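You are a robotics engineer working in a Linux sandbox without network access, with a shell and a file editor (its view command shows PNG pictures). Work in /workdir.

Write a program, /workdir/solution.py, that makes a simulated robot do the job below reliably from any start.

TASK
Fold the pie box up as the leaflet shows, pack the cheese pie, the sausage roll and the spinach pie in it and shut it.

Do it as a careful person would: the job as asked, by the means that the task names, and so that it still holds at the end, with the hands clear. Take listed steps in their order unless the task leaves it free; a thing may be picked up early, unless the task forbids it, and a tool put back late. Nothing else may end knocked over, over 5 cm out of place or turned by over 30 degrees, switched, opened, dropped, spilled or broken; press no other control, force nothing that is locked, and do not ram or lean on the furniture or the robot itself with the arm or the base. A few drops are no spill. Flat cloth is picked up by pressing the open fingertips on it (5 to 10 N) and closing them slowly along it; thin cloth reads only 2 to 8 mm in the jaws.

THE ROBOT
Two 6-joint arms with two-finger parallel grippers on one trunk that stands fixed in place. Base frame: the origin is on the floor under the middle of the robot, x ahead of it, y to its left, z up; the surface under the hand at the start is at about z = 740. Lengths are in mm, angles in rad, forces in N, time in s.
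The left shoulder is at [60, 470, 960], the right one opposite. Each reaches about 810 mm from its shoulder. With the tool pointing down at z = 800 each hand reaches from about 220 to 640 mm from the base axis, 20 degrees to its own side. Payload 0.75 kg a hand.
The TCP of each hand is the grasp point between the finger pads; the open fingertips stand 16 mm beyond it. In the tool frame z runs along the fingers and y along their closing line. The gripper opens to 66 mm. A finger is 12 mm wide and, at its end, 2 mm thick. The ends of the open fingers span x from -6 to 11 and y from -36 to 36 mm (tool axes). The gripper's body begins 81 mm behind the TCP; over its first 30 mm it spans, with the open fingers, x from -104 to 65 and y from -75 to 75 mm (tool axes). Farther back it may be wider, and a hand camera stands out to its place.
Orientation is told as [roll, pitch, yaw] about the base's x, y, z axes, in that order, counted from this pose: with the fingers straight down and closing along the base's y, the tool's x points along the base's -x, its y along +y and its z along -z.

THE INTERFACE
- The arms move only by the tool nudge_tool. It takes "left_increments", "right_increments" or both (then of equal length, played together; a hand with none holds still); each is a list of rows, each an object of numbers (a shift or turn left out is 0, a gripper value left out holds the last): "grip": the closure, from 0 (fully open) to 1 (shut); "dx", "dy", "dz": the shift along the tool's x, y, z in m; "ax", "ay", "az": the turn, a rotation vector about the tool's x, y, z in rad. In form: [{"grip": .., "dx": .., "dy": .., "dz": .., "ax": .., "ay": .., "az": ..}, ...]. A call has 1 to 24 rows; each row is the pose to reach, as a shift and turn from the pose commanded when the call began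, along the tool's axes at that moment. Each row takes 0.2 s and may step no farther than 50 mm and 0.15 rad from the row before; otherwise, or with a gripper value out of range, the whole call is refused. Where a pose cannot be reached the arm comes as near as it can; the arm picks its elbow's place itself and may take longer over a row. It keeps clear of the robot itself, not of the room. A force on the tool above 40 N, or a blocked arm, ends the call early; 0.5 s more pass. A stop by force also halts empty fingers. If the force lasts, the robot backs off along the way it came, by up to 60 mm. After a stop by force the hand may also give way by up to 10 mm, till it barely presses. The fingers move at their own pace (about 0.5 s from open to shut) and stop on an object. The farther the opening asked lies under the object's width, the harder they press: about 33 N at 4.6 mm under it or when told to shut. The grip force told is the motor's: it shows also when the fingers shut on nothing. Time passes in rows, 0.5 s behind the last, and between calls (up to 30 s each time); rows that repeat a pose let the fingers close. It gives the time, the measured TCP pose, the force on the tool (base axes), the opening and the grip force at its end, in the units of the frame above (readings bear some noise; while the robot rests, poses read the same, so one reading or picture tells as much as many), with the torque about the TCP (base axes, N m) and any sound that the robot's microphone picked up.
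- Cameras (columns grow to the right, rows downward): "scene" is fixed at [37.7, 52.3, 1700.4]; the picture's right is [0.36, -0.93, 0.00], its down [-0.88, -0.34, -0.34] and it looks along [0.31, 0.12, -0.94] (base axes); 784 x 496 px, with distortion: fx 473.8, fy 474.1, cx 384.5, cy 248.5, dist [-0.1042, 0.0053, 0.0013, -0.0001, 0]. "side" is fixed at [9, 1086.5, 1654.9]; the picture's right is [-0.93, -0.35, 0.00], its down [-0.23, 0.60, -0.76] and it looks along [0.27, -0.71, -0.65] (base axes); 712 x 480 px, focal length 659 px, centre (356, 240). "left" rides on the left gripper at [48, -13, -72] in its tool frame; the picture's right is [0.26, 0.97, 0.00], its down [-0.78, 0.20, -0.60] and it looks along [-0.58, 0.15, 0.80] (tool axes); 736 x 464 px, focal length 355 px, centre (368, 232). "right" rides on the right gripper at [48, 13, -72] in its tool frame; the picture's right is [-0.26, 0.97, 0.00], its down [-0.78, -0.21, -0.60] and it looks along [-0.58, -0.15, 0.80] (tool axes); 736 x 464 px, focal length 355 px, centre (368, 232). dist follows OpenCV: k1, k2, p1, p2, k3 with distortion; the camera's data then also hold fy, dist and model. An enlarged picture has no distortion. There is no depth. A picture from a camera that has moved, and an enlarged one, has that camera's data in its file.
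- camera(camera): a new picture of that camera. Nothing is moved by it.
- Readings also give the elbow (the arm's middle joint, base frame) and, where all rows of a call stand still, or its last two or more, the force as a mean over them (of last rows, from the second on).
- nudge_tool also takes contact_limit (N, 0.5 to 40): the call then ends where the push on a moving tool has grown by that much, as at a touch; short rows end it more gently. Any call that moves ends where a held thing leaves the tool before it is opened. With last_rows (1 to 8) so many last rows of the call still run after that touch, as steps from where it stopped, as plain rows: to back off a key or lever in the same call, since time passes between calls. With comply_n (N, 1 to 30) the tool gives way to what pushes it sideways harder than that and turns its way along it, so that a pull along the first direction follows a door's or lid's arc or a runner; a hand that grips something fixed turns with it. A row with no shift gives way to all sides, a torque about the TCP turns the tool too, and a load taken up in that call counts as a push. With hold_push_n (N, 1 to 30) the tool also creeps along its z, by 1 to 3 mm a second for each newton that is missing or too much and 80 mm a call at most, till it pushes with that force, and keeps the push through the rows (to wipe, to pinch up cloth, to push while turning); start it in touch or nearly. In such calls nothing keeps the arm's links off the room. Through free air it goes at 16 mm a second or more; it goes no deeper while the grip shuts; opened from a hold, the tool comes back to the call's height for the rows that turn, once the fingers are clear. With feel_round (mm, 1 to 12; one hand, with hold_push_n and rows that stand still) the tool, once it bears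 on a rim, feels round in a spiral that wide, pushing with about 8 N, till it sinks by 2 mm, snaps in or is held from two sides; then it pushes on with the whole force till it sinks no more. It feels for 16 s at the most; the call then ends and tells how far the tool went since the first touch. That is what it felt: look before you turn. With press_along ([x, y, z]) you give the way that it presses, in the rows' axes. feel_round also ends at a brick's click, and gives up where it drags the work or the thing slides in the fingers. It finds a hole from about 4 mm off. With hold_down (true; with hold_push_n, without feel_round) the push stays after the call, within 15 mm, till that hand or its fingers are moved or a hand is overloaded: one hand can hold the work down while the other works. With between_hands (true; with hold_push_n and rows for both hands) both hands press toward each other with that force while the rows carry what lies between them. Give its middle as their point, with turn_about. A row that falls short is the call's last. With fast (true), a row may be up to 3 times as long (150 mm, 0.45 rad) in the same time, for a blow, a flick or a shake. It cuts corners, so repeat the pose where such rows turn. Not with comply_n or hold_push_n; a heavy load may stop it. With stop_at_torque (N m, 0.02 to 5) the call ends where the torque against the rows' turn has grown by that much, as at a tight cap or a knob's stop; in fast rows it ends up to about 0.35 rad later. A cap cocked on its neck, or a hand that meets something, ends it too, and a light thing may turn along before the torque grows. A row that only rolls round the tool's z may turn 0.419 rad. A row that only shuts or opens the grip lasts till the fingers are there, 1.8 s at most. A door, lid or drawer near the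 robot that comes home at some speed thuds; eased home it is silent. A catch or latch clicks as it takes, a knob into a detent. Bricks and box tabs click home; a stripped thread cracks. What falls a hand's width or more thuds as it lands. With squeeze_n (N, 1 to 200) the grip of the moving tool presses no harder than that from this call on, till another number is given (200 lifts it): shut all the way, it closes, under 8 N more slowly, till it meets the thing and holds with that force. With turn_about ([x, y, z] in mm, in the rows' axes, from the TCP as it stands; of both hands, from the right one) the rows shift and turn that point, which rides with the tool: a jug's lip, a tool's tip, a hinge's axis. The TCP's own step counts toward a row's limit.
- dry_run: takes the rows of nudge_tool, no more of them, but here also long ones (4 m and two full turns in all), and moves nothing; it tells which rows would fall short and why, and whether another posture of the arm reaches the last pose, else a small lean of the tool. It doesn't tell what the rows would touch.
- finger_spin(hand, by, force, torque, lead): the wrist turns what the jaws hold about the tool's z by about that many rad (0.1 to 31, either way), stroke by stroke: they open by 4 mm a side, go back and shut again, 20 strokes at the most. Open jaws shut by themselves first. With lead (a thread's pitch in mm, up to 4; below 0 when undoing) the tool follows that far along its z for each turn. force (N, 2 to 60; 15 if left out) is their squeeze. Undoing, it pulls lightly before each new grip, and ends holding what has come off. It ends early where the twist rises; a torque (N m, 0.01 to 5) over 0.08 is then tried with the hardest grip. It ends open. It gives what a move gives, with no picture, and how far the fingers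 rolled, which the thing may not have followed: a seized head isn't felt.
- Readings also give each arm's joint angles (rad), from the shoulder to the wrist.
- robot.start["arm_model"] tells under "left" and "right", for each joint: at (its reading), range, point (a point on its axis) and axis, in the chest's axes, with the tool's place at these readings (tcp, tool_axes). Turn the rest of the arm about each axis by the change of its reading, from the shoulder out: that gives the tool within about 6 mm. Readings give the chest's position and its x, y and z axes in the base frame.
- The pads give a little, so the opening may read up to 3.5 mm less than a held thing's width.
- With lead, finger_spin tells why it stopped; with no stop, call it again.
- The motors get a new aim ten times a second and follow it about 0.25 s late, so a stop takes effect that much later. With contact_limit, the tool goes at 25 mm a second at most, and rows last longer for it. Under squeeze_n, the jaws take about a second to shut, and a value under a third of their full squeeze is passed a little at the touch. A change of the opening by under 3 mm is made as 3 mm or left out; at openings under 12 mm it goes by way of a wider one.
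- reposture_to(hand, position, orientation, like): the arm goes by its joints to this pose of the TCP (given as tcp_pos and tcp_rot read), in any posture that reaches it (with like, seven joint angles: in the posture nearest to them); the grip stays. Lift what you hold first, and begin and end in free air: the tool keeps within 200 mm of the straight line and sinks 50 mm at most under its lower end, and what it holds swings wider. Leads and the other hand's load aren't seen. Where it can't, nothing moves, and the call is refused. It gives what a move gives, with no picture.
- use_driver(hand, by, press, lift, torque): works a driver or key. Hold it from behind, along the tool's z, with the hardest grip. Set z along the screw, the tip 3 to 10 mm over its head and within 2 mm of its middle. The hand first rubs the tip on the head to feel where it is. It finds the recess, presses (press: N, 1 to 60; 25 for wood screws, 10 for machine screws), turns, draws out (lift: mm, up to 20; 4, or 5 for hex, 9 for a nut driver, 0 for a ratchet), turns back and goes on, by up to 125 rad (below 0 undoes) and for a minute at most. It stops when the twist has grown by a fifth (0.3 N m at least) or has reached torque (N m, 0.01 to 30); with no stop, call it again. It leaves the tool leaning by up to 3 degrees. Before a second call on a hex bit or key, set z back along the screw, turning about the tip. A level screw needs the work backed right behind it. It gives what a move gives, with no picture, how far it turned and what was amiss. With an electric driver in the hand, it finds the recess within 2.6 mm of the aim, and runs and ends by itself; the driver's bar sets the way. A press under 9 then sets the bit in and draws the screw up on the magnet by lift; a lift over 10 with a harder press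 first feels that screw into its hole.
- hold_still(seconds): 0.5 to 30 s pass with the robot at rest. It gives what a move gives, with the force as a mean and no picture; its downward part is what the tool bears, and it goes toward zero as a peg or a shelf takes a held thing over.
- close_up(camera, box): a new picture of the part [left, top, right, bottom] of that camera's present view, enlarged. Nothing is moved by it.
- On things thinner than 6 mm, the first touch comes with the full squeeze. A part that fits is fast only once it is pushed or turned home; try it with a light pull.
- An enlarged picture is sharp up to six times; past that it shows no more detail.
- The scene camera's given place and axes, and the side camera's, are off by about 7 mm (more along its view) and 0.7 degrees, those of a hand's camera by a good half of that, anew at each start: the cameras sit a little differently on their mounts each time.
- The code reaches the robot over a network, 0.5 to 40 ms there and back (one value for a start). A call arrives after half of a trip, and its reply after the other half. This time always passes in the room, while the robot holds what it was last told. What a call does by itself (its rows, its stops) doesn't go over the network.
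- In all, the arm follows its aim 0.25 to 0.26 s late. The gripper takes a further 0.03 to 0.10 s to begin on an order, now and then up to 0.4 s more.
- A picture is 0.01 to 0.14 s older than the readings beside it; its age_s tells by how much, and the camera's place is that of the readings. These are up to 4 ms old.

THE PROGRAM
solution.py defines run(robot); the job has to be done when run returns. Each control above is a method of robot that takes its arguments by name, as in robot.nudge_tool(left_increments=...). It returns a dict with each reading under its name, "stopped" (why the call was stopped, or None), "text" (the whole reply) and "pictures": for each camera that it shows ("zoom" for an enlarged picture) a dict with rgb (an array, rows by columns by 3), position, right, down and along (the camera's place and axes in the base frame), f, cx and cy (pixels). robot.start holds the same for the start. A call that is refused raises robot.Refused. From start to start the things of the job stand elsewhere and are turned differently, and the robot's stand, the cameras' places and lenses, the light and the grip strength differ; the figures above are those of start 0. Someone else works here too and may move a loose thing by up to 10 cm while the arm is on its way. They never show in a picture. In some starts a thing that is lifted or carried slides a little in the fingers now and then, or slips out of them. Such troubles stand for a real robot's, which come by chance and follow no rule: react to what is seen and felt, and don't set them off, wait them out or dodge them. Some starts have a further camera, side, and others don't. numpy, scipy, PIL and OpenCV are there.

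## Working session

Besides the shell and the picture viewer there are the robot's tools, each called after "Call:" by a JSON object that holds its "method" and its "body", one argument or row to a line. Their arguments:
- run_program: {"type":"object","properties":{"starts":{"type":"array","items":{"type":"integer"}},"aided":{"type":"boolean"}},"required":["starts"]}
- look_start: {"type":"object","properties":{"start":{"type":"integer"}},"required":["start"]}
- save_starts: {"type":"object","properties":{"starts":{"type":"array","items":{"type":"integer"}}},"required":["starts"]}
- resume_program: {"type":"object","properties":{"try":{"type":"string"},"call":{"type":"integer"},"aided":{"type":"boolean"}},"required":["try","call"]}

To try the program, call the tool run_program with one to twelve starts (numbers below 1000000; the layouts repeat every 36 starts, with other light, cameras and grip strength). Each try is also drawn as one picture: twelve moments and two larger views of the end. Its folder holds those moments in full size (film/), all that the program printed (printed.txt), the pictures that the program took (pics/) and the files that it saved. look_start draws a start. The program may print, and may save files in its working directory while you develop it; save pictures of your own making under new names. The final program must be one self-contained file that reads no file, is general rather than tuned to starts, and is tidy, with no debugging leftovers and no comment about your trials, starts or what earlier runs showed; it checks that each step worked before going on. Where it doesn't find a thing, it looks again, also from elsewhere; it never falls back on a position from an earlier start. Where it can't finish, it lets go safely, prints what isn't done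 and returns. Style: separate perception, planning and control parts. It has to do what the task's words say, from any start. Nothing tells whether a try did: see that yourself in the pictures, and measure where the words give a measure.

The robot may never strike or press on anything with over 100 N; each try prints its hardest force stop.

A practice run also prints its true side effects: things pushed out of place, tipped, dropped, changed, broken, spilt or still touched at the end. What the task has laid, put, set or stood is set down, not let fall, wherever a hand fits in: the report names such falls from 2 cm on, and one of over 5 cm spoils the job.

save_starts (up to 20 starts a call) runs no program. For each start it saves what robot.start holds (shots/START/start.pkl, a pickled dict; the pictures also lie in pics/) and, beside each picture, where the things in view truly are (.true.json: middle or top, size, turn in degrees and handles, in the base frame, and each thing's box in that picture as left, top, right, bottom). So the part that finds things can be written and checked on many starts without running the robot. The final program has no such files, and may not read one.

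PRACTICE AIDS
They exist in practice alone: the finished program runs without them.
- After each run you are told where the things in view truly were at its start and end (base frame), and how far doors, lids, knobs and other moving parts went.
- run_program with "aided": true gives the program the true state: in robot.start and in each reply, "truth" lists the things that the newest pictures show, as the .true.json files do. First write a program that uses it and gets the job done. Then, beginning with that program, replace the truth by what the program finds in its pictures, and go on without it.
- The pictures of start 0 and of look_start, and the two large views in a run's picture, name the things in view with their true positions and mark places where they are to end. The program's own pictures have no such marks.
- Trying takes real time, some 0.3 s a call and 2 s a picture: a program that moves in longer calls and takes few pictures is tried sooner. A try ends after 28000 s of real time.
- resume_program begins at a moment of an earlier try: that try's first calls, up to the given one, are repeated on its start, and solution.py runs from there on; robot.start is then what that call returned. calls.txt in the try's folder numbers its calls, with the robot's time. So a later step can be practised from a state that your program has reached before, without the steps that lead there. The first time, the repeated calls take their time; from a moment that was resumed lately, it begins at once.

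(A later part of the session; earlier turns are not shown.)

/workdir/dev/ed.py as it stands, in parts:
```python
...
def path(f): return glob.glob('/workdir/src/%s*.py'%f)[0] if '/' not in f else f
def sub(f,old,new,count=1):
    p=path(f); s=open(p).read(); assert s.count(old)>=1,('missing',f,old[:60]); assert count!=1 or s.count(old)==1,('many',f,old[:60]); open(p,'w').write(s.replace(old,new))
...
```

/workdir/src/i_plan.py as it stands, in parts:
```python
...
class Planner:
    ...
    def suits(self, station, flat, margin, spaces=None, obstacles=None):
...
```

```bash
cd /workdir; cp -r src /tmp/src_087; python3 - <<'E'
import sys; sys.path.insert(0,'dev')
from ed import sub
sub('i_', "self.suits(station, flat, min(margin, 7))", "self.suits(station, flat, np.clip(margin - 5, 2, 7))")
E
grep -n "np.clip(margin" src/i_plan.py; cat src/k_job.py
```

```text
126:        if flat and self.suits(station, flat, np.clip(margin - 5, 2, 7)):


LOOKOUTS = {"left": Pose((250, 260, 1050), FINGERS_DOWN), "right": Pose((250, -50, 1050), FINGERS_DOWN)}
LID_STATES = [{"lid": lid, "tuck": tuck} for lid, tuck in ((90, 88), (76, 98), (48, 66), (26, 64), (5, 64))]


class Hold:
    """A hand's hold on the box: the tool in the box's frame, the box's place on the table and how it is lifted from there."""

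    def __init__(self, grasp, flat):
        self.grasp, self.flat, self.lift = grasp, flat, Pose()

    @property
    def lifted(self):
        """The side that is off the table, if any."""
        return None if self.lift.R[2, 2] > 0.999 else "right" if self.lift.R[2, 0] > 0 else "left"

    def note(self, pose):
        """Takes in that the box is seen at this pose, where it has turned or slid in the jaws."""
        tool = self.flat @ self.lift @ self.grasp
        self.flat = laid_flat(pose @ self.lift.inverse())
        self.grasp = (self.flat @ self.lift).inverse() @ tool


def laid_flat(pose):
    return on_table(*pose.p[:2], Box(pose).yaw)


def close_to(a, b, mm, degrees):
    shift, angle = a.gap(b)
    return shift < mm and angle < rad(degrees)


def in_box(place):
    return abs(place.p[0]) < 80 and abs(place.p[1]) < 50


class Job:
    """Does the steps in their order. What is seen of the box tells which step is next, so a failed one is done again."""

    TRIES = 4

    def __init__(self, robot):
        self.world = World()
        self.hands = Hands(robot, self.world)
        self.eyes = Eyes(self.hands, self.world)
        self.planner = Planner(self.hands.arms, self.world)
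        self.holds, self.tabs = {}, Counter()
        self.surveyed, self.tray_offset = False, NO_SHIFT
        self.carried = self.trouble = None

    @property
    def box(self):
        return self.world.box

    @property
    def angles(self):
        return self.world.box.angles

    @property
    def locked(self):
        """The sides both of whose tabs have been heard to click home."""
        return [side for side in SIDES if self.tabs[side] >= 2]

    @property
    def cramped(self):
        return isinstance(self.trouble, Cramped)

    def steps(self):
        """Each step's name, whether it is done, how it is done, and how it may have left the creases if it fails."""
        angles = self.angles if self.box else Box(Pose()).angles

        def unsure(*names):
            return [{name: angles[name] for name in names}]

        yield "find the things", self.surveyed, self.survey, []
        if isinstance(self.trouble, Crowded):
            yield "make room for the box", self.planner.lenient, self.make_room, []
        for wall in WALLS:
            yield f"raise the {wall} wall", angles[wall] > 62, partial(self.raise_wall, wall), unsure(wall, f"left {wall} ear")
        for side in ("right", "left"):
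            outer, top, inner = (f"{side} {part}" for part in ("outer", "top", "inner"))
            rolled = angles[top] > 30
            for wall in WALLS:
                ear = f"{side} {wall} ear"
                yield f"fold the {ear} in", rolled or angles[ear] > 70, partial(self.fold_ear, side, wall), unsure(ear)
            yield f"raise the {side} side", rolled or angles[outer] > 35, partial(self.raise_side, side), unsure(outer)
            if side == "right":
                yield "set the back wall upright", rolled or angles["back"] > 82, self.square_back, unsure("back")
            shapes = [dict(zip((outer, top, inner), shape)) for shape in ((48, 0, 0), (51, 57, 37), (90, 82, 98))]
            yield f"roll and lock the {side} side", side in self.locked, partial(self.lock_side, side), shapes
        for name in BERTHS:
            yield f"pack the {name}", name in self.world.packed, partial(self.pack, name), []
        yield "put the tray back", norm(self.tray_offset) < 22, self.return_tray, []
        for part in ("left wing", "tuck", "right wing"):
            least, step = (48, self.fold_tuck) if part == "tuck" else (86, partial(self.fold_wing, part.split()[0]))
            yield f"fold the lid's {part}", angles[part] > least or angles["lid"] > 35, step, unsure(part)
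        yield "shut the lid", angles["lid"] > 86, self.shut, LID_STATES

    def run(self):
        tries = Counter()
        while True:
            left = [(name, step, outcomes) for name, done, step, outcomes in self.steps() if not done]
            if not left or tries[left[0][0]] >= self.TRIES:
                break
            tries[left[0][0]] += 1
            self.attempt(*left[0])
        self.clear_hands()
        print("Not done: " + "; ".join(step[0] for step in left) if left else "The box is folded, packed and shut.")

    def attempt(self, name, step, outcomes):
        try:
            step()
            self.trouble = None
        except (Trouble, self.hands.robot.Refused) as trouble:
            print(f"Could not {name}: {trouble}")
            self.trouble = trouble
            self.recover(outcomes)

    def clear_hands(self):
        """Sets down what is held, lets go and takes both hands out of the way, as far as that can be done."""
        moves = [self.put_back] + [partial(self.withdraw, hand) for hand in HANDS if hand not in self.holds]
        moves += [partial(move, hand) for hand in self.holds for move in (self.let_go, self.withdraw)]
        for move in moves:
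            try:
                move()
            except (Trouble, self.hands.robot.Refused) as trouble:
                print(f"While clearing the hands: {trouble}")
        self.holds = {}

    def withdraw(self, hand):
        hands = self.hands
        if np.abs(hands.goal[hand] - hands.arms[hand].home).max() > 0.05:
            try:
                hands.ease_off(hand, max(hands.width(hand), 26))
                hands.draw_back(hand, 50)
            finally:
                hands.home(hand)

    def put_back(self):
        """Sets a pastry that is still in the hand down where it was taken."""
        if self.carried is not None:
            (stroke, frame), self.carried = self.carried, None
            if self.hands.width(stroke.hand) > 15:
                self.hands.enter(stroke, frame, keep_grip=True)
                self.hands.send({stroke.hand: self.hands.line(stroke.hand, frame @ stroke.end + UP, step=12)})
                self.hands.jaws(stroke.hand, stroke.keys[0][1], 3, squeeze_n=200)

    def recover(self, outcomes):
        self.clear_hands()
        if self.surveyed:
            try:
                self.look(*outcomes, mm=25, degrees=12, doubt=45 if len(outcomes) == 1 else 7)
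            except Trouble as trouble:
                print(f"While looking again: {trouble}")

    def survey(self):
        hands, world = self.hands, self.world
        hands.send({hand: hands.swing(hand, arm.home) for hand, arm in hands.arms.items()}, dict.fromkeys(HANDS, OPEN))
        world.box = self.search({}, {})
        self.find_things(self.eyes.table())
        self.calibrate()
        self.find_things(self.eyes.table())
        self.surveyed = True

    def find_things(self, view):
        world, reach = self.world, np.vstack(outlines(self.box))
        leaflet = find_leaflet(view) or on_table(reach[:, 0].max(), 0, 0)
        world.leaflet = leaflet @ Pose((max(0, leaflet.inverse()(reach)[:, 0].max() + 4), 0, 0))
        world.near_edge = reach[:, 0].min()
        self.find_food(view)
        if world.tray is not None:
            world.table_end = on_table(0, TRAY.placed(world.tray).points[:, 1].min(), 0)

    def find_food(self, view):
        """Finds the tray and the pastries that are still to be packed."""
        world = self.world
        world.tray = find_tray(view) or world.tray
        world.pastries = find_pastries(view, world, [name for name in PASTRIES if name not in world.packed])

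    def calibrate(self):
        def overview():
            return Fit([self.eyes.overhead(np.vstack(outlines(self.box)))], self.box, floating(15, 2), {}).solve()

        before, sightings = overview(), {}
        for hand in HANDS:
            sightings[hand] = []
            for q in self.planner.viewpoints(hand):
                self.hands.go(hand, q)
                sightings[hand] += filter(None, [self.eyes.sight_blank(hand, self.box)])
            self.hands.home(hand)
            if len(sightings[hand]) < 3:
                raise Trouble(f"the {hand} hand's camera does not see the blank well")
        fit = overview()
        if not close_to(fit.box.pose, before.box.pose, 4, 1):
            raise Trouble("the blank has been moved")
        self.eyes.scene, pose = calibrate(self.hands.arms, Sighting(fit, 0.1), sightings)
        self.world.box = Box(pose)

    def creases(self):
        """Where each crease is taken to be while it isn't worked on, and how many degrees it may be off."""
        result = {name: (angle, 3) if angle > 10 else (0, 2) for name, angle in self.angles.items() if name != "floor"}
        if self.angles["back"] > 10:
            result["back"] = self.angles["back"], 7
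        result.update((name, (angle, 0.3)) for name, angle in self.angles.items() if "wing" in name and angle > 70)
        for side in self.locked:
            result.update({side + " " + part: (90, 0) for part in ("back ear", "front ear", "outer", "top", "inner")})
            result.update(dict.fromkeys(WALLS, (89, 1)))
        return result

    def look(self, *expected, mm=8, degrees=4, doubt=20):
        """Brings what is known of the box up to date; expected are guesses at the creases that were worked on."""
        creases, pose_doubt, pivot = self.creases(), lying(mm, degrees), (0, 0, 0)
        for hold in self.holds.values():
            pose_doubt += vec(0, 0, 1.5, rad(1.2), rad(1.2), 0)
            if hold.lifted:
                pose_doubt[3], pivot = rad(4), PIVOTS[hold.lifted]
            if hold.lifted == "right":
                creases.update({"left top": (6, 3), "left inner": (4, 3)})
        angles, doubts = ({name: pair[i] for name, pair in creases.items()} for i in (0, 1))
        doubts.update((name, doubt) for guess in expected for name in guess)
        pose = self.box.pose if self.holds else laid_flat(self.box.pose)
        guesses = [Box(pose, {**angles, **guess}) for guess in expected or [{}]]
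        self.world.box = self.perceive(guesses, pose_doubt, doubts, pivot)

    def perceive(self, guesses, pose_doubt, doubts, pivot):
        """Looks for the box where it should be, then around there, then all over the table."""
        fit = self.eyes.box(guesses, pose_doubt, doubts, pivot)
        if not fit.trusted:
            fit = self.eyes.box(guesses, np.maximum(pose_doubt, lying(60, 20)), doubts, pivot)
        if fit.trusted:
            return fit.box
        if self.holds:
            raise Trouble("the box is not to be seen as it should be")
        return self.search(fit.prior.angles, doubts)

    def search(self, angles, doubts):
        """Looks for the box all over the table."""
        for view in self.views_of_table():
            fit = find_box(view, angles, doubts)
            if fit.trusted:
                return fit.box
        raise Trouble("the box is not to be seen")

    def views_of_table(self):
        """From above, then again with the arms out of the way, then from each hand."""
        yield self.eyes.table()
        self.clear_hands()
        yield self.eyes.table()
        for hand in HANDS:
            self.hands.go(hand, self.hands.arms[hand].posture(LOOKOUTS[hand]))
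            view = self.eyes.table(hand)
            self.hands.home(hand)
            yield view

    def turn_to(self, hand, point, azimuth, elevation):
        """Brings a hand's camera before a point of the box, if it can get there; the direction is in the box's frame."""
        q = self.planner.viewpoint(hand, self.box.pose(point), deg(self.box.yaw) + azimuth, elevation)
        self.hands.go(hand, self.hands.arms[hand].home if q is None else q, OPEN)

    def confirm(self):
        """Looks again once a hand has arrived, since the box may have been moved meanwhile."""
        before = self.box.pose
        self.look()
        if not close_to(before, self.box.pose, 12, 6):
            raise Trouble("the box has been moved")

    def approach(self, plan):
        """Goes to the start of the stroke that plan makes from the creases' angles, and gives that stroke."""
        self.hands.enter(plan(self.angles), self.box.pose)
        self.confirm()
        return plan(self.angles)

    def take(self, hand, plan):
        """Pinches the box."""
        stroke = self.approach(plan)
        self.hands.perform(stroke, self.box.pose)
        self.hands.jaws(hand, 0, 2)
        self.note_hold(hand)

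    def note_hold(self, hand):
        self.holds[hand] = Hold(self.box.pose.inverse() @ self.hands.pose(hand), self.box.pose)

    def let_go(self, hand, distance=70):
        hold = self.holds.get(hand)
        if hold:
            if hold.lifted:
                self.move_box(hand, [hold.flat @ hold.lift, hold.flat])
            del self.holds[hand]
            self.hands.jaws(hand, 28, 2)
            self.hands.draw_back(hand, distance)

    def move_box(self, hand, poses):
        self.hands.glide(hand, *[pose @ self.holds[hand].grasp for pose in along_way(poses, 14)], rest=1)
        self.world.box = Box(poses[-1], self.angles)

    def stands_for(self, station, flat):
        """Whether a place of the box is near the one chosen for a step and will do; more is asked if a hand was cramped."""
        goal, margin = self.planner.place(station), 10 if self.cramped else 3
        return close_to(flat, goal, 5, 2) or close_to(flat, goal, 25, 8) and self.planner.suits(station, flat, margin)

    def shift(self, hand, station):
        """Takes the held box to its place for a step, lifted on the way as it is at the higher end."""
        hold, goal = self.holds[hand], self.planner.place(station)
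        self.hands.home(OTHER[hand])
        lift = min(hold.lift, station.lift, key=lambda pose: pose.R[2, 2])
        way = [pose @ lift for pose in self.planner.way(hold.flat, goal, lift)]
        self.move_box(hand, [hold.flat @ hold.lift] + way + [goal @ station.lift])
        hold.flat, hold.lift = goal, station.lift

    def carry(self, hand, station):
        """Shifts the held box until it is seen to stand right for a step."""
        hold = self.holds[hand]
        for _ in range(3):
            if close_to(hold.lift, station.lift, 13, 4.5) and self.stands_for(station, hold.flat):
                return
            self.shift(hand, station)
            self.look(mm=12, degrees=6)
            if not close_to(self.box.pose, hold.flat @ hold.lift, 35, 16):
                raise Trouble("the box has not come along")
            hold.note(self.box.pose)

    def take_tray(self, stroke):
        self.hands.enter(stroke, Pose())
        self.hands.perform(stroke, Pose())
        self.hands.touch_down("right", 4)
        self.hands.jaws("right", 0, 3)
< truncated lines 329-379 >
...f, station):
        """Slides the flat-sided blank toward its place for a step, a fingertip of each hand on it, till it will do."""
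        for _ in range(10):
            if not self.cramped and self.planner.suits(station, self.box.pose, 5) or self.stands_for(station, self.box.pose):
                return
            if self.world.overlap():
                self.free_blank()
                continue
            goal = self.planner.place(station)
            way = [self.box.pose] + along_way(self.planner.way(self.box.pose, goal), 12)
            if not self.cramped:
                way = way[:4 + next((i for i, pose in enumerate(way) if self.planner.suits(station, pose, 10)), len(way))]
            hands = [hand for hand in HANDS if len(self.planner.pad(hand, way)) > min(3, len(way) - 1)]
            if len(hands) < 2:
                way, hands = self.planner.straight_way(goal), hands or ["left"]
            self.drag(way, self.reach_for(way, *hands))
        raise Trouble("the blank does not slide to its place")

    def reach_for(self, way, *hands):
        """Brings fingertips over the blank, and gives their paths along as much of the way as all can go."""
        paths = {hand: self.planner.pad(hand, way) for hand in hands}
        count = min(len(path) for path in paths.values())
        if count < 2:
            raise Trouble("the blank is out of reach")
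        for hand, path in paths.items():
            self.hands.go(hand, self.hands.arms[hand].posture(path[0] + 27 * UP), 0)
        self.confirm()
        return {hand: path[:count] for hand, path in paths.items()}

    def drag(self, way, paths):
        self.hands.drag(paths)
        self.world.box = Box(way[min(map(len, paths.values())) - 1], self.angles)
        self.look(mm=25, degrees=12)

    def pry_ear(self, wall):
        """The right hand pins the blank while the left hand lifts the wall's left ear off the table."""
        hands, ear = self.hands, f"left {wall} ear"
        hands.enter(prying(wall), self.box.pose)
        hands.perform(self.approach(lambda angles: pinning(wall)), self.box.pose)
        hands.pin("right", 22)
        for _ in range(3):
            self.look()
            hands.enter(prying(wall), self.box.pose)
            hands.perform(prying(wall), self.box.pose)
            hands.pry("left", self.box.pose((-143, WALLS[wall] * 85, 0)), -self.box.pose.R[:, 0], EAR_LENGTH)
            self.look({ear: 22})
            if ear_is_up(wall, self.angles):
                break
        hands.unload("right", vec(0, -20, 50))
        hands.home("right")
        if not ear_is_up(wall, self.angles):
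            raise Trouble("the ear stays flat")

    def raise_wall(self, wall):
        hands, ear = self.hands, f"left {wall} ear"
        self.slide(wall_station(wall, self.angles))
        if not ear_is_up(wall, self.angles):
            self.pry_ear(wall)
        hands.home("right")
        stroke = self.approach(partial(wall_raising, wall))
        hands.perform(stroke, self.box.pose, slice(1, 4))
        hands.jaws("left", 0)
        hands.perform(stroke, self.box.pose, slice(4, None))
        self.holds["left"] = hold = Hold(stroke.end, self.box.pose)
        self.look({wall: 88, ear: 0})
        if self.angles[wall] < 62:
            raise Trouble("the ear has slipped from the jaws")
        if wall == "back":
            self.shift("left", wall_station("front", self.angles))
        hands.perform(wall_creasing(wall), hold.flat, slice(1, -1))
        hands.wait(10)
        hands.perform(wall_creasing(wall), hold.flat, slice(-1, None))
        del self.holds["left"]
        hands.jaws("left", 28, 3)
        hands.draw_back("left", 50)
        self.world.box = self.box.but({wall: 85, ear: 0})
        hands.home("left")
        self.look({wall: 84, ear: 0}, mm=15, degrees=7)

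    def hold_for(self, side):
        """Has the other hand hold the box while a side is folded; gives that hand."""
        hand = OTHER[side]
        if hand not in self.holds:
            self.let_go(side)
            if side == "right":
                self.hands.home("right")
                self.take(hand, lambda angles: front_grip(angles["front"]))
                self.hands.glide(hand, self.box.pose @ front_grip().end, rest=1)
                self.note_hold(hand)
                self.world.box = self.box.but({"front": 90})
            else:
                self.hands.home("left")
                self.take(hand, lambda angles: side_grip("right"))
        return hand

    def fold_ear(self, side, wall):
        self.carry(self.hold_for(side), ear_station(side, self.angles))
        stroke = back_ear_folding(side, self.angles) if wall == "back" else front_ear_folding(side)
        self.sweep(stroke, -2, 10)
        self.look({f"{side} {wall} ear": 89})

    def sweep(self, stroke, pause, seconds):
        """Makes a folding stroke, holding the crease at its farthest for a while so that it sets."""
        self.hands.enter(stroke, self.box.pose)
        self.hands.perform(stroke, self.box.pose, slice(1, pause))
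        self.hands.wait(seconds)
        self.hands.perform(stroke, self.box.pose, slice(pause, None))

    def raise_side(self, side):
        self.carry(self.hold_for(side), raising_station(side, self.angles))
        self.sweep(side_raising(side), -4, 10)
        self.look({side + " outer": 50})

    def square_back(self):
        self.carry(self.hold_for("right"), rolling_station("right", self.angles))
        self.let_go("left", 45)
        self.look({"front": 88})
        self.hands.perform(self.approach(back_squaring), self.box.pose, slice(1, 3))
        self.hands.jaws("left", 0)
        self.hands.perform(back_squaring(self.angles), self.box.pose, slice(3, None))
        self.hands.jaws("left", 0)
        self.hands.jaws("left", 26, 2)
        self.hands.glide("left", self.hands.meant("left") + 70 * UP)
        self.look({"back": 86})

    def lock_side(self, side):
        """Rolls the side's inner wall over the ears, squeezes it flat and presses its tabs into the floor's slots."""
        hands = self.hands
        self.carry(self.hold_for(side), rolling_station(side, self.angles))
        stroke, clicks = side_rolling(side, self.angles), hands.clicks
        hands.enter(stroke, self.box.pose)
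        try:
            hands.perform(stroke, self.box.pose)
            self.double_wall(side)
            for squeeze, push in ((6, 15), (10, 24), (15, 32)):
                if self.tabs[side] + hands.clicks - clicks < 2:
                    hands.jaws(side, 14, 2)
                    hands.glide(side, self.box.pose @ side_locking(side, 40), rest=1)
                    hands.jaws(side, 0, 6, squeeze_n=squeeze)
                    hands.bear(side, -push * UP)
                    hands.ease_off(side, 14)
        finally:
            self.tabs[side] += hands.clicks - clicks
            hands.ease_off(side, 22 if hands.width(side) < 18 else OPEN)
            hands.draw_back(side, np.clip(TABLE + 115 - hands.meant(side).p[2], 30, 95))
        if side not in self.locked:
            raise Trouble("the tabs did not click home")
        self.look()

    def double_wall(self, side):
        """Squeezes the inner wall against the outer one, low down, since its tabs must scrape over the floor."""
        hands = self.hands
        for height in (14, 8, 8):
            hands.glide(side, self.box.pose @ side_locking(side, height), rest=5, width=0)
            if hands.width(side) < 9:
                return
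            hands.jaws(side, 26, 3)
        raise Trouble("the inner wall does not go home")

    def set_at(self, station):
        """Has the left hand slide the made-up box to its place for a step, unless it stands there."""
        for hand in list(self.holds):
            self.let_go(hand)
        if not self.stands_for(station, self.box.pose):
            self.hands.home("right")
            self.take("left", lambda angles: turning_grip())
            self.carry("left", station)
            self.let_go("left")
            self.hands.home("left")
            self.look()

    def find_pastry(self, name):
        """Looks from above and, failing that, with the right hand's camera into the box, at the tray and around the box.

        Gives the pastry's pose in the frame of the box, or None.
        """
        world, names = self.world, [other for other in PASTRIES if other not in self.world.packed]
        self.find_food(self.eyes.table())
        tray = [] if world.tray is None else [self.box.pose.inverse()(world.tray.p)]
        for point in [(0, 12, 20), *tray, (0, -170, 0), (190, -60, 0), (-170, -100, 0), (150, 170, 0)]:
            if name in world.pastries:
                break
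            self.turn_to("right", point, -90, 62)
            view = self.eyes.from_hand("right", self.box.pose(np.add(point, rounded(300, 200, 0) @ np.eye(2, 3))))
            world.pastries.update(find_pastries(view, world, names))
        return self.box.pose.inverse() @ world.pastries[name] if name in world.pastries else None

    def spot(self, hand, poses):
        """Where the hand's camera shows the pastries that should be at about these poses."""
        focus = np.vstack([pose(PASTRIES[name].points * (2.5, 2.5, 1)) for name, pose in poses.items()])
        return fit_pastries(self.eyes.from_hand(hand, focus), self.box, poses)

    def pack(self, name):
        hand, world = "right", self.world
        self.set_at(packing_station(self.angles))
        self.hands.home(*HANDS)
        place = self.find_pastry(name)
        if place is None:
            raise Trouble("it is not to be seen")
        if not in_box(place):
            berth = self.planner.berth(hand, name)
            self.pick_up(hand, name, berth)
            self.lay_in(hand, name, berth)
            place = berth.pose
        self.inspect_packing(hand, name, place)

    def get_at(self, hand, name, berth):
        """Plans how a pastry is taken, first drawing the tray nearer if need be."""
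        for _ in range(3):
            if name not in self.world.pastries:
                raise Trouble("it is not to be seen")
            grasp = self.planner.grasp(hand, name, berth)
            if grasp:
                return grasp
            self.move_tray(self.planner.nearer(hand, name))
        raise Trouble("it stays out of reach")

    def pick_up(self, hand, name, berth):
        hands, (stroke, frame) = self.hands, self.get_at(hand, name, berth)
        hands.enter(stroke, frame)
        for leg in (1, 2):
            frame = self.aim_anew(hand, name) @ frame
            hands.glide(hand, frame @ stroke.keys[leg - 1][0])
            hands.perform(stroke, frame, slice(leg, leg + 1), without=PASTRIES)
        del self.world.pastries[name]
        hands.jaws(hand, stroke.keys[0][1])
        self.carried = stroke, frame
        hands.jaws(hand, 0, 8, squeeze_n=4)
        hands.glide(hand, hands.meant(hand) + 90 * UP, step=20, without=PASTRIES)
        self.feel(hand, name)

    def aim_anew(self, hand, name):
        """Looks at the pastry under the hand, and gives the small move that takes it to where it is seen."""
        before = self.world.pastries[name]
        rim = before(PASTRIES[name].points)
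        close = {other: pose for other, pose in self.world.pastries.items() if PASTRIES[other].distance(pose, rim) < 25}
        now = self.spot(hand, close).get(name)
        if now is not None and PASTRIES[name].round:
            now = Pose(now.p, before.R)
        if now is None or not close_to(now, before, 12, 15):
            raise Trouble("it has been moved")
        self.world.pastries[name] = now
        return now @ before.inverse()

    def lay_in(self, hand, name, berth):
        hands, stroke = self.hands, placing(hand, berth)
        hands.enter(stroke, self.box.pose, keep_grip=True)
        self.confirm()
        self.feel(hand, name)
        hands.perform(stroke, self.box.pose, slice(1, -1), keep_grip=True)
        self.feel(hand, name)
        self.carried = None
        hands.perform(stroke, self.box.pose, slice(-1, None))
        hands.jaws(hand, stroke.keys[-1][1], 3)
        hands.glide(hand, hands.meant(hand) @ Pose((0, 0, -25)), self.box.pose @ stroke.start, step=15, squeeze_n=200)

    def feel(self, hand, name):
        if not -16 < self.hands.width(hand) - PASTRIES[name].width < 6:
            raise Trouble("it is not in the jaws as it should be")

    def inspect_packing(self, hand, name, place):
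        """Sees that a pastry lies in the box, and where all lie that are in it."""
        world = self.world
        self.turn_to(hand, (0, 12, 20), -90, 62)
        self.look()
        seen = self.spot(hand, {other: self.box.pose @ pose for other, pose in {**world.packed, name: place}.items()})
        if name not in seen:
            place = self.find_pastry(name) or place
            if not in_box(place):
                raise Trouble("it has not stayed in the box")
        world.pastries.pop(name, None)
        world.packed[name] = place
        world.packed.update((other, self.box.pose.inverse() @ pose) for other, pose in seen.items())

    def hold_lid(self):
        if "right" not in self.holds:
            self.set_at(lid_station(self.angles))
            self.take("right", lid_grip)

    def fold_wing(self, side):
        """The other hand holds the lid, by its tuck flap once that is folded."""
        hand = OTHER[side]
        if self.angles["tuck"] < 30 and side == "left":
            self.hold_lid()
        elif hand not in self.holds:
            if side not in self.holds:
                self.set_at(lid_station(self.angles))
                self.hands.home(side)
            self.take(hand, partial(tuck_grip, hand))
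            self.let_go(side, 80)
        self.sweep(wing_folding(side, self.angles), -5, 8)
        self.world.box = self.box.but({side + " wing": 90})
        if self.angles["tuck"] >= 30:
            self.let_go(hand)
        self.inspect_lid()

    def inspect_lid(self):
        """From the front, where it shows best how far the wings are turned in."""
        self.turn_to("left", (0, 25, 130), -90, 30)
        self.look({name: self.angles[name] for name in ("left wing", "right wing") if self.angles[name] > 30})

    def fold_tuck(self):
        self.hold_lid()
        self.sweep(tuck_folding(self.angles), -3, 0.5)
        self.look({"tuck": 62})

    def shut(self):
        hands = self.hands
        self.set_at(lid_station(self.angles))
        hands.home("right")
        hands.perform(self.approach(shutting), self.box.pose)
        hands.touch_down("left", 3)
        hands.wait(10)
        hands.glide("left", hands.meant("left") + 60 * UP, step=10)
        self.world.box = Box(self.box.pose @ Pose((0, -10, 0)), {**self.angles, **LID_STATES[1]})
        hands.home("left")
        self.turn_to("right", (0, 0, 50), -10, 15)
        hands.wait(10)
        self.look(*LID_STATES, mm=20, degrees=6, doubt=7)


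def run(robot):
    Job(robot).run()
```

```bash
cd /workdir; ./mk final; wc -l solution.py; python3 -m pyflakes solution.py 2>/dev/null | head; python3 -c "import solution"; grep -n "#" solution.py | head -30; grep -n "open(\|pickle\|truth\|savez\|imwrite" solution.py | head; cp solution.py dev/final_088.py
```

```text
2726 solution.py
```

Call:
{"method": "run_program", "body": {
  "starts": [122,123,124,125,126,127,59,61,63,64,65,66],
  "aided": false
}}

```text
start 122: the program ran to its end; ended at 1023 s after 562 calls; force stops 0; side effects: none; picture: runs/088_start122/film.png
truly, at the start (base frame, mm): pie box middle [307.0, 180.0, 741.0], turned -98.0 degrees; cheese pie middle [378.0, -101.0, 754.0], turned -114.0 degrees; pie box inside top [311.0, 179.0, 742.0], turned -98.0 degrees; sausage roll middle [459.0, -136.0, 755.0], turned -114.0 degrees; spinach pie middle [540.0, -172.0, 754.0], turned -114.0 degrees; pie box left back ear middle [411.0, 281.0, 741.0], turned to 0.0 degrees (shut 90.0, open 0.0); pie box back wall middle [397.0, 167.0, 741.0], turned to -0.0 degrees (shut 90.0, open 0.0); pie box left outer wall middle [324.0, 302.0, 741.0], turned to -0.0 degrees (shut 90.0, open 0.0); pie box left lid wing middle [502.0, 261.0, 741.0], turned to 0.0 degrees (shut 90.0, open 0.0); pie box lid middle [486.0, 155.0, 741.0], turned to -0.0 degrees (shut 90.0, open 0.0); pie box left wall top middle [329.0, 336.0, 741.0], turned to 0.0 degrees (shut 90.0, open 0.0); pie box left inner wall middle [333.0, 369.0, 741.0], turned to 0.0 degrees (shut 90.0, open 0.0); pie box right back ear middle [380.0, 54.0, 741.0], turned to 0.0 degrees (shut 90.0, open 0.0); pie box left front ear middle [235.0, 305.0, 741.0], turned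 to -0.0 degrees (shut 90.0, open 0.0); pie box front wall middle [218.0, 192.0, 741.0], turned to 0.0 degrees (shut 90.0, open 0.0); pie box right inner wall middle [282.0, -10.0, 741.0], turned to 0.0 degrees (shut 90.0, open 0.0)
truly, at the end (base frame, mm): pie box middle [377.0, 144.0, 741.0], turned -87.0 degrees; cheese pie middle [372.0, 184.0, 752.0], turned 2.0 degrees; pie box inside top [381.0, 144.0, 742.0], turned -87.0 degrees; sausage roll middle [419.0, 116.0, 753.0], turned 94.0 degrees; spinach pie middle [370.0, 111.0, 752.0], turned -19.0 degrees; dehumidifier fan middle [480.0, -590.0, 910.0], turned to -0.0 degrees (shut 0.0, open 360.0); pie box left wall top middle [373.0, 233.0, 805.0], turned to 88.1 degrees (shut 90.0, open 0.0); pie box left outer wall middle [373.0, 235.0, 773.0], turned to 89.6 degrees (shut 90.0, open 0.0); pie box left front ear middle [340.0, 231.0, 772.0], turned to 89.5 degrees (shut 90.0, open 0.0); pie box left lid wing middle [373.0, 226.0, 779.0], turned to 90.9 degrees (shut 90.0, open 0.0); pie box left inner wall middle [373.0, 230.0, 774.0], turned to 91.2 degrees (shut 90.0, open 0.0); pie box left back ear middle [405.0, 234.0, 771.0], turned to 89.5 degrees (shut 90.0, open 0.0); pie box lid middle [378.0, 144.0, 803.0], turned to 91.5 degrees (shut 90.0, open 0.0); pie box front wall middle [319.0, 141.0, 773.0], turned to 89.5 degrees (shut 90.0, open 0.0); pie box tuck flap middle [321.0, 141.0, 772.0], turned to 88.1 degrees (shut 90.0, open 0.0); pie box back wall middle [436.0, 147.0, 773.0], turned to 90.6 degrees (shut 90.0, open 0.0)
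truly, parts that move: pie box left back ear turns from 90 (shut) to 0 (open) degrees: 0 at the start, -24.3 to 154.9 on the way, 89.5 at the end; pie box back wall turns from 90 (shut) to 0 (open) degrees: -0 at the start, -0 to 146.8 on the way, 90.6 at the end; pie box left outer wall turns from 90 (shut) to 0 (open) degrees: -0 at the start, -0.4 to 90.4 on the way, 89.6 at the end; pie box left lid wing turns from 90 (shut) to 0 (open) degrees: 0 at the start, 0 to 153.6 on the way, 90.9 at the end; pie box lid turns from 90 (shut) to 0 (open) degrees: -0 at the start, -2.8 to 91.5 on the way, 91.5 at the end; pie box left wall top turns from 90 (shut) to 0 (open) degrees: 0 at the start, -0.3 to 102.6 on the way, 88.1 at the end; pie box left inner wall turns from 90 (shut) to 0 (open) degrees: 0 at the start, 0 to 105.4 on the way, 91.2 at the end; pie box right back ear turns from 90 (shut) to 0 (open) degrees: 0 at the start, -6.2 to 158.6 on the way, 89.5 at the end
Not done: shut the lid

start 123: the program ran to its end; ended at 900 s after 519 calls; force stops 0; side effects: none; picture: runs/088_start123/film.png
truly, at the start (base frame, mm): pie box middle [361.0, 145.0, 741.0], turned -85.0 degrees; cheese pie middle [493.0, -272.0, 754.0], turned 73.0 degrees; pie box inside top [365.0, 146.0, 742.0], turned -85.0 degrees; sausage roll middle [408.0, -247.0, 755.0], turned 73.0 degrees; spinach pie middle [324.0, -221.0, 754.0], turned 73.0 degrees; pie box front wall middle [272.0, 138.0, 741.0], turned to 0.0 degrees (shut 90.0, open 0.0); pie box right outer wall middle [372.0, 23.0, 741.0], turned to -0.0 degrees (shut 90.0, open 0.0); pie box right front ear middle [283.0, 24.0, 741.0], turned to -0.0 degrees (shut 90.0, open 0.0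); pie box back wall middle [452.0, 153.0, 741.0], turned to -0.0 degrees (shut 90.0, open 0.0); pie box right wall top middle [375.0, -11.0, 741.0], turned to 0.0 degrees (shut 90.0, open 0.0); pastry tray middle [408.0, -247.0, 744.0], turned 73.0 degrees; pie box right back ear middle [460.0, 39.0, 741.0], turned to 0.0 degrees (shut 90.0, open 0.0); pie box right inner wall middle [378.0, -45.0, 741.0], turned to 0.0 degrees (shut 90.0, open 0.0); pie box left outer wall middle [351.0, 268.0, 741.0], turned to -0.0 degrees (shut 90.0, open 0.0); pie box left front ear middle [263.0, 252.0, 741.0], turned to -0.0 degrees (shut 90.0, open 0.0); pie box left back ear middle [440.0, 267.0, 741.0], turned to 0.0 degrees (shut 90.0, open 0.0)
truly, at the end (base frame, mm): pie box middle [370.0, 150.0, 741.0], turned -86.0 degrees; cheese pie middle [353.0, 187.0, 752.0], turned -178.0 degrees; pie box inside top [374.0, 150.0, 742.0], turned -86.0 degrees; sausage roll middle [411.0, 130.0, 753.0], turned -84.0 degrees; spinach pie middle [361.0, 113.0, 752.0], turned -145.0 degrees; pie box left wall top middle [364.0, 238.0, 805.0], turned to 88.2 degrees (shut 90.0, open 0.0); pie box left outer wall middle [364.0, 241.0, 773.0], turned to 89.6 degrees (shut 90.0, open 0.0); dehumidifier fan middle [530.0, -690.0, 910.0], turned to -0.0 degrees (shut 0.0, open 360.0); pie box left lid wing middle [364.0, 231.0, 779.0], turned to 92.3 degrees (shut 90.0, open 0.0); pie box left front ear middle [331.0, 236.0, 772.0], turned to 89.5 degrees (shut 90.0, open 0.0); pie box left inner wall middle [364.0, 235.0, 774.0], turned to 91.1 degrees (shut 90.0, open 0.0); pie box left back ear middle [396.0, 240.0, 771.0], turned to 89.5 degrees (shut 90.0, open 0.0); pastry tray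 middle [408.0, -247.0, 744.0], turned 73.0 degrees; pie box lid middle [370.0, 150.0, 803.0], turned to 91.2 degrees (shut 90.0, open 0.0); pie box front wall middle [312.0, 146.0, 773.0], turned to 89.4 degrees (shut 90.0, open 0.0); pie box tuck flap middle [314.0, 146.0, 772.0], turned to 88.4 degrees (shut 90.0, open 0.0)
truly, parts that move: pie box front wall turns from 90 (shut) to 0 (open) degrees: 0 at the start, 0 to 144.2 on the way, 89.4 at the end; pie box right outer wall turns from 90 (shut) to 0 (open) degrees: -0 at the start, -3.3 to 90.4 on the way, 89.6 at the end; pie box right front ear turns from 90 (shut) to 0 (open) degrees: -0 at the start, -7.1 to 154.2 on the way, 89.5 at the end; pie box back wall turns from 90 (shut) to 0 (open) degrees: -0 at the start, -0 to 148.1 on the way, 90.9 at the end; pie box right wall top turns from 90 (shut) to 0 (open) degrees: 0 at the start, -0.1 to 103 on the way, 89.3 at the end; pie box right back ear turns from 90 (shut) to 0 (open) degrees: 0 at the start, -21.3 to 159.2 on the way, 89.5 at the end; pie box right inner wall turns from 90 (shut) to 0 (open) degrees: 0 at the start, -0.2 to 105.3 on the way, 90 at the end; pie box left outer wall turns from 90 (shut) to 0 (open) degrees: -0 at the start, -0.7 to 90.4 on the way, 89.6 at the end
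The box is folded, packed and shut.

start 124: the program ran to its end; ended at 880 s after 514 calls; force stops 0; side effects: none; picture: runs/088_start124/film.png
truly, at the start (base frame, mm): pie box middle [308.0, 130.0, 741.0], turned -88.0 degrees; cheese pie middle [276.0, -251.0, 754.0], turned -101.0 degrees; pie box inside top [312.0, 130.0, 742.0], turned -88.0 degrees; sausage roll middle [363.0, -268.0, 755.0], turned -101.0 degrees; spinach pie middle [449.0, -284.0, 754.0], turned -101.0 degrees; pie box right outer wall middle [313.0, 7.0, 741.0], turned to -0.0 degrees (shut 90.0, open 0.0); pie box right back ear middle [402.0, 19.0, 741.0], turned to 0.0 degrees (shut 90.0, open 0.0); pie box back wall middle [399.0, 134.0, 741.0], turned to -0.0 degrees (shut 90.0, open 0.0); pie box right wall top middle [315.0, -27.0, 741.0], turned to 0.0 degrees (shut 90.0, open 0.0); pastry tray middle [363.0, -268.0, 744.0], turned -101.0 degrees; pie box right inner wall middle [316.0, -61.0, 741.0], turned to 0.0 degrees (shut 90.0, open 0.0); pie box right front ear middle [224.0, 12.0, 741.0], turned to -0.0 degrees (shut 90.0, open 0.0); pie box front wall middle [218.0, 126.0, 741.0], turned to 0.0 degrees (shut 90.0, open 0.0); pie box right lid wing middle [494.0, 31.0, 741.0], turned to 0.0 degrees (shut 90.0, open 0.0); pie box lid middle [488.0, 137.0, 741.0], turned to -0.0 degrees (shut 90.0, open 0.0); pie box left back ear middle [392.0, 248.0, 741.0], turned to 0.0 degrees (shut 90.0, open 0.0)
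truly, at the end (base frame, mm): pie box middle [379.0, 154.0, 741.0], turned -85.0 degrees; cheese pie middle [364.0, 193.0, 752.0], turned 4.0 degrees; pie box inside top [383.0, 154.0, 742.0], turned -85.0 degrees; sausage roll middle [418.0, 129.0, 753.0], turned 94.0 degrees; spinach pie middle [367.0, 119.0, 752.0], turned 58.0 degrees; pie box left wall top middle [371.0, 242.0, 805.0], turned to 87.3 degrees (shut 90.0, open 0.0); pie box left outer wall middle [370.0, 244.0, 773.0], turned to 89.6 degrees (shut 90.0, open 0.0); pie box left lid wing middle [371.0, 235.0, 779.0], turned to 91.9 degrees (shut 90.0, open 0.0); pie box left front ear middle [338.0, 239.0, 772.0], turned to 89.5 degrees (shut 90.0, open 0.0); pie box left inner wall middle [371.0, 239.0, 774.0], turned to 92.1 degrees (shut 90.0, open 0.0); pie box left back ear middle [403.0, 245.0, 771.0], turned to 89.5 degrees (shut 90.0, open 0.0); pastry tray middle [363.0, -268.0, 744.0], turned -101.0 degrees; dehumidifier fan middle [480.0, -740.0, 910.0], turned to -0.0 degrees (shut 0.0, open 360.0); pie box lid middle [380.0, 154.0, 803.0], turned to 91.5 degrees (shut 90.0, open 0.0); pie box front wall middle [321.0, 148.0, 773.0], turned to 89.4 degrees (shut 90.0, open 0.0); pie box tuck flap middle [323.0, 148.0, 772.0], turned to 88.1 degrees (shut 90.0, open 0.0)
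truly, parts that move: pie box right outer wall turns from 90 (shut) to 0 (open) degrees: -0 at the start, -3.9 to 90.4 on the way, 89.6 at the end; pie box right back ear turns from 90 (shut) to 0 (open) degrees: 0 at the start, -20.8 to 158.8 on the way, 89.5 at the end; pie box back wall turns from 90 (shut) to 0 (open) degrees: -0 at the start, -0 to 147.9 on the way, 90.6 at the end; pie box right wall top turns from 90 (shut) to 0 (open) degrees: 0 at the start, -0.1 to 102.8 on the way, 89.3 at the end; pie box right inner wall turns from 90 (shut) to 0 (open) degrees: 0 at the start, 0 to 106.6 on the way, 90.1 at the end; pie box right front ear turns from 90 (shut) to 0 (open) degrees: -0 at the start, -7.1 to 156.3 on the way, 89.5 at the end; pie box front wall turns from 90 (shut) to 0 (open) degrees: 0 at the start, 0 to 144.3 on the way, 89.4 at the end; pie box right lid wing turns from 90 (shut) to 0 (open) degrees: 0 at the start, -1.2 to 153.6 on the way, 91.1 at the end
The box is folded, packed and shut.

start 125: the program ran to its end; ended at 966 s after 563 calls; force stops 0; side effects: none; picture: runs/088_start125/film.png
truly, at the start (base frame, mm): pie box middle [318.0, 54.0, 741.0], turned -116.0 degrees; cheese pie middle [270.0, -235.0, 755.0], turned -105.0 degrees; pie box inside top [322.0, 52.0, 742.0], turned -116.0 degrees; sausage roll middle [355.0, -257.0, 756.0], turned -105.0 degrees; spinach pie middle [440.0, -280.0, 755.0], turned -105.0 degrees; pastry tray middle [355.0, -257.0, 745.0], turned -105.0 degrees; pie box right outer wall middle [264.0, -57.0, 741.0], turned to 0.1 degrees (shut 90.0, open 0.0); pie box front wall middle [238.0, 94.0, 741.0], turned to -0.0 degrees (shut 90.0, open 0.0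); pie box right front ear middle [188.0, -9.0, 741.0], turned to -0.0 degrees (shut 90.0, open 0.0); pie box back wall middle [399.0, 13.0, 741.0], turned to 0.0 degrees (shut 90.0, open 0.0); pie box right wall top middle [248.0, -87.0, 741.0], turned to -0.1 degrees (shut 90.0, open 0.0); pie box right back ear middle [347.0, -88.0, 741.0], turned to 0.0 degrees (shut 90.0, open 0.0); pie box right inner wall middle [233.0, -118.0, 741.0], turned to -0.1 degrees (shut 90.0, open 0.0); pie box left outer wall middle [373.0, 164.0, 741.0], turned to -0.0 degrees (shut 90.0, open 0.0); pie box right lid wing middle [433.0, -123.0, 741.0], turned to 0.0 degrees (shut 90.0, open 0.0); pie box left front ear middle [290.0, 196.0, 741.0], turned to -0.0 degrees (shut 90.0, open 0.0)
truly, at the end (base frame, mm): pie box middle [383.0, 152.0, 741.0], turned -84.0 degrees; cheese pie middle [363.0, 188.0, 752.0], turned 5.0 degrees; pie box inside top [387.0, 153.0, 742.0], turned -84.0 degrees; sausage roll middle [424.0, 125.0, 753.0], turned 94.0 degrees; spinach pie middle [370.0, 112.0, 752.0], turned 50.0 degrees; dehumidifier fan middle [480.0, -690.0, 910.0], turned to -0.0 degrees (shut 0.0, open 360.0); pie box left wall top middle [374.0, 241.0, 805.0], turned to 87.6 degrees (shut 90.0, open 0.0); pie box left outer wall middle [374.0, 243.0, 773.0], turned to 89.6 degrees (shut 90.0, open 0.0); pie box left lid wing middle [374.0, 234.0, 779.0], turned to 90.8 degrees (shut 90.0, open 0.0); pie box left front ear middle [341.0, 237.0, 772.0], turned to 89.5 degrees (shut 90.0, open 0.0); pie box left inner wall middle [374.0, 238.0, 774.0], turned to 91.8 degrees (shut 90.0, open 0.0); pastry tray middle [353.0, -259.0, 744.0], turned -105.0 degrees; pie box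 left back ear middle [406.0, 244.0, 771.0], turned to 89.5 degrees (shut 90.0, open 0.0); pie box lid middle [383.0, 152.0, 803.0], turned to 91.3 degrees (shut 90.0, open 0.0); pie box front wall middle [324.0, 147.0, 773.0], turned to 89.3 degrees (shut 90.0, open 0.0); pie box tuck flap middle [326.0, 147.0, 772.0], turned to 88.3 degrees (shut 90.0, open 0.0)
truly, parts that move: pie box right outer wall turns from 90 (shut) to 0 (open) degrees: 0.1 at the start, -0.4 to 90.4 on the way, 89.6 at the end; pie box front wall turns from 90 (shut) to 0 (open) degrees: -0 at the start, -0 to 142.7 on the way, 89.3 at the end; pie box right front ear turns from 90 (shut) to 0 (open) degrees: -0 at the start, -5.7 to 146.2 on the way, 89.5 at the end; pie box back wall turns from 90 (shut) to 0 (open) degrees: 0 at the start, 0 to 147.1 on the way, 90.7 at the end; pie box right wall top turns from 90 (shut) to 0 (open) degrees: -0.1 at the start, -0.1 to 102.6 on the way, 88.5 at the end; pie box right back ear turns from 90 (shut) to 0 (open) degrees: 0 at the start, -19.1 to 158.1 on the way, 89.5 at the end; pie box right inner wall turns from 90 (shut) to 0 (open) degrees: -0.1 at the start, -0.1 to 102.4 on the way, 90.8 at the end; pie box left outer wall turns from 90 (shut) to 0 (open) degrees: -0 at the start, -0.6 to 90.4 on the way, 89.6 at the end
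The box is folded, packed and shut.

start 126: the program ran to its end; ended at 933 s after 529 calls; force stops 0; side effects: none; picture: runs/088_start126/film.png
truly, at the start (base frame, mm): pie box middle [402.0, 286.0, 741.0], turned -104.0 degrees; cheese pie middle [364.0, -95.0, 754.0], turned -70.0 degrees; pie box inside top [406.0, 285.0, 742.0], turned -104.0 degrees; sausage roll middle [447.0, -64.0, 755.0], turned -70.0 degrees; spinach pie middle [529.0, -34.0, 754.0], turned -70.0 degrees; pie box front wall middle [314.0, 308.0, 741.0], turned to 0.0 degrees (shut 90.0, open 0.0); pie box left outer wall middle [432.0, 405.0, 741.0], turned to -0.0 degrees (shut 90.0, open 0.0); pie box back wall middle [490.0, 263.0, 741.0], turned to -0.0 degrees (shut 90.0, open 0.0); pastry tray middle [447.0, -64.0, 744.0], turned -70.0 degrees; pie box right inner wall middle [355.0, 100.0, 741.0], turned to 0.0 degrees (shut 90.0, open 0.0); pie box left front ear middle [344.0, 418.0, 741.0], turned to -0.0 degrees (shut 90.0, open 0.0); pie box left wall top middle [440.0, 438.0, 741.0], turned to 0.0 degrees (shut 90.0, open 0.0); pie box left back ear middle [516.0, 375.0, 741.0], turned to 0.0 degrees (shut 90.0, open 0.0); pie box right wall top middle [363.0, 133.0, 741.0], turned to 0.0 degrees (shut 90.0, open 0.0); pie box right outer wall middle [372.0, 166.0, 741.0], turned to -0.0 degrees (shut 90.0, open 0.0); pie box left inner wall middle [449.0, 471.0, 741.0], turned to 0.0 degrees (shut 90.0, open 0.0)
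truly, at the end (base frame, mm): pie box middle [379.0, 147.0, 741.0], turned -84.0 degrees; cheese pie middle [363.0, 184.0, 752.0], turned 3.0 degrees; pie box inside top [383.0, 148.0, 742.0], turned -84.0 degrees; sausage roll middle [418.0, 126.0, 753.0], turned 97.0 degrees; spinach pie middle [374.0, 112.0, 752.0], turned -125.0 degrees; dehumidifier fan middle [580.0, -540.0, 910.0], turned to -0.0 degrees (shut 0.0, open 360.0); pie box left wall top middle [370.0, 236.0, 805.0], turned to 88.8 degrees (shut 90.0, open 0.0); dehumidifier switch middle [452.0, -720.0, 915.0], turned to -0.0 degrees (shut 0.0, open 56.0); pie box left outer wall middle [369.0, 238.0, 773.0], turned to 89.6 degrees (shut 90.0, open 0.0); pie box left lid wing middle [370.0, 229.0, 779.0], turned to 92.3 degrees (shut 90.0, open 0.0); pie box left front ear middle [337.0, 232.0, 772.0], turned to 89.5 degrees (shut 90.0, open 0.0); pie box left inner wall middle [370.0, 233.0, 774.0], turned to 90.5 degrees (shut 90.0, open 0.0); pie box left back ear middle [402.0, 239.0, 771.0], turned to 89.5 degrees (shut 90.0, open 0.0); pie box lid middle [379.0, 147.0, 803.0], turned to 91.5 degrees (shut 90.0, open 0.0); pie box front wall middle [320.0, 141.0, 773.0], turned to 89.4 degrees (shut 90.0, open 0.0); pie box tuck flap middle [322.0, 142.0, 772.0], turned to 88.1 degrees (shut 90.0, open 0.0)
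truly, parts that move: pie box front wall turns from 90 (shut) to 0 (open) degrees: 0 at the start, 0 to 142.9 on the way, 89.4 at the end; pie box left outer wall turns from 90 (shut) to 0 (open) degrees: -0 at the start, -0 to 90.4 on the way, 89.6 at the end; pie box back wall turns from 90 (shut) to 0 (open) degrees: -0 at the start, -0 to 147.5 on the way, 90.6 at the end; pie box right inner wall turns from 90 (shut) to 0 (open) degrees: 0 at the start, -0.2 to 107.9 on the way, 89.7 at the end; pie box left front ear turns from 90 (shut) to 0 (open) degrees: -0 at the start, -27.6 to 151.2 on the way, 89.5 at the end; pie box left wall top turns from 90 (shut) to 0 (open) degrees: 0 at the start, -0.3 to 103.1 on the way, 88.8 at the end; pie box left back ear turns from 90 (shut) to 0 (open) degrees: 0 at the start, -24.4 to 158.4 on the way, 89.5 at the end; pie box right wall top turns from 90 (shut) to 0 (open) degrees: 0 at the start, -0.3 to 102.8 on the way, 89.7 at the end
The box is folded, packed and shut.

start 127: the program ran to its end; ended at 914 s after 538 calls; force stops 0; side effects: none; picture: runs/088_start127/film.png
truly, at the start (base frame, mm): pie box middle [295.0, 202.0, 741.0], turned -95.0 degrees; cheese pie middle [359.0, -95.0, 754.0], turned -75.0 degrees; pie box inside top [299.0, 201.0, 742.0], turned -95.0 degrees; sausage roll middle [443.0, -72.0, 755.0], turned -75.0 degrees; spinach pie middle [528.0, -49.0, 754.0], turned -75.0 degrees; pastry tray middle [443.0, -72.0, 744.0], turned -75.0 degrees; pie box right inner wall middle [279.0, 11.0, 741.0], turned to 0.0 degrees (shut 90.0, open 0.0); pie box right wall top middle [282.0, 45.0, 741.0], turned to 0.0 degrees (shut 90.0, open 0.0); pie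 box right back ear middle [374.0, 80.0, 741.0], turned to 0.0 degrees (shut 90.0, open 0.0); pie box right outer wall middle [285.0, 79.0, 741.0], turned to -0.0 degrees (shut 90.0, open 0.0); pie box right lid wing middle [466.0, 80.0, 741.0], turned to 0.0 degrees (shut 90.0, open 0.0); pie box right front ear middle [197.0, 95.0, 741.0], turned to -0.0 degrees (shut 90.0, open 0.0); pie box back wall middle [385.0, 194.0, 741.0], turned to -0.0 degrees (shut 90.0, open 0.0); pie box left outer wall middle [306.0, 324.0, 741.0], turned to -0.0 degrees (shut 90.0, open 0.0); pie box left back ear middle [394.0, 308.0, 741.0], turned to 0.0 degrees (shut 90.0, open 0.0); pie box left wall top middle [309.0, 358.0, 741.0], turned to 0.0 degrees (shut 90.0, open 0.0)
truly, at the end (base frame, mm): pie box middle [357.0, 157.0, 741.0], turned -83.0 degrees; cheese pie middle [340.0, 192.0, 752.0], turned 7.0 degrees; pie box inside top [361.0, 157.0, 742.0], turned -83.0 degrees; sausage roll middle [396.0, 132.0, 753.0], turned 97.0 degrees; spinach pie middle [347.0, 119.0, 752.0], turned -128.0 degrees; dehumidifier fan middle [480.0, -540.0, 910.0], turned to -0.0 degrees (shut 0.0, open 360.0); dehumidifier switch middle [352.0, -720.0, 915.0], turned to -0.0 degrees (shut 0.0, open 56.0); pie box left wall top middle [347.0, 245.0, 805.0], turned to 88.9 degrees (shut 90.0, open 0.0); pie box left outer wall middle [346.0, 247.0, 773.0], turned to 89.6 degrees (shut 90.0, open 0.0); pie box left lid wing middle [347.0, 238.0, 779.0], turned to 91.0 degrees (shut 90.0, open 0.0); pie box left inner wall middle [347.0, 242.0, 774.0], turned to 90.4 degrees (shut 90.0, open 0.0); pie box left back ear middle [379.0, 249.0, 771.0], turned to 89.5 degrees (shut 90.0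, open 0.0); pie box left front ear middle [314.0, 241.0, 772.0], turned to 89.5 degrees (shut 90.0, open 0.0); pie box lid middle [357.0, 157.0, 803.0], turned to 91.5 degrees (shut 90.0, open 0.0); pie box back wall middle [415.0, 164.0, 773.0], turned to 90.6 degrees (shut 90.0, open 0.0); pie box front wall middle [299.0, 150.0, 773.0], turned to 89.4 degrees (shut 90.0, open 0.0)
truly, parts that move: pie box right inner wall turns from 90 (shut) to 0 (open) degrees: 0 at the start, 0 to 105.7 on the way, 89.8 at the end; pie box right wall top turns from 90 (shut) to 0 (open) degrees: 0 at the start, -0.2 to 103.3 on the way, 89.5 at the end; pie box right back ear turns from 90 (shut) to 0 (open) degrees: 0 at the start, -8 to 158.7 on the way, 89.5 at the end; pie box right outer wall turns from 90 (shut) to 0 (open) degrees: -0 at the start, -2.8 to 90.4 on the way, 89.6 at the end; pie box right lid wing turns from 90 (shut) to 0 (open) degrees: 0 at the start, 0 to 153.7 on the way, 91.1 at the end; pie box right front ear turns from 90 (shut) to 0 (open) degrees: -0 at the start, -6.9 to 152.3 on the way, 89.5 at the end; pie box back wall turns from 90 (shut) to 0 (open) degrees: -0 at the start, -0 to 148.1 on the way, 90.6 at the end; pie box left outer wall turns from 90 (shut) to 0 (open) degrees: -0 at the start, -0.5 to 90.4 on the way, 89.6 at the end
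The box is folded, packed and shut.
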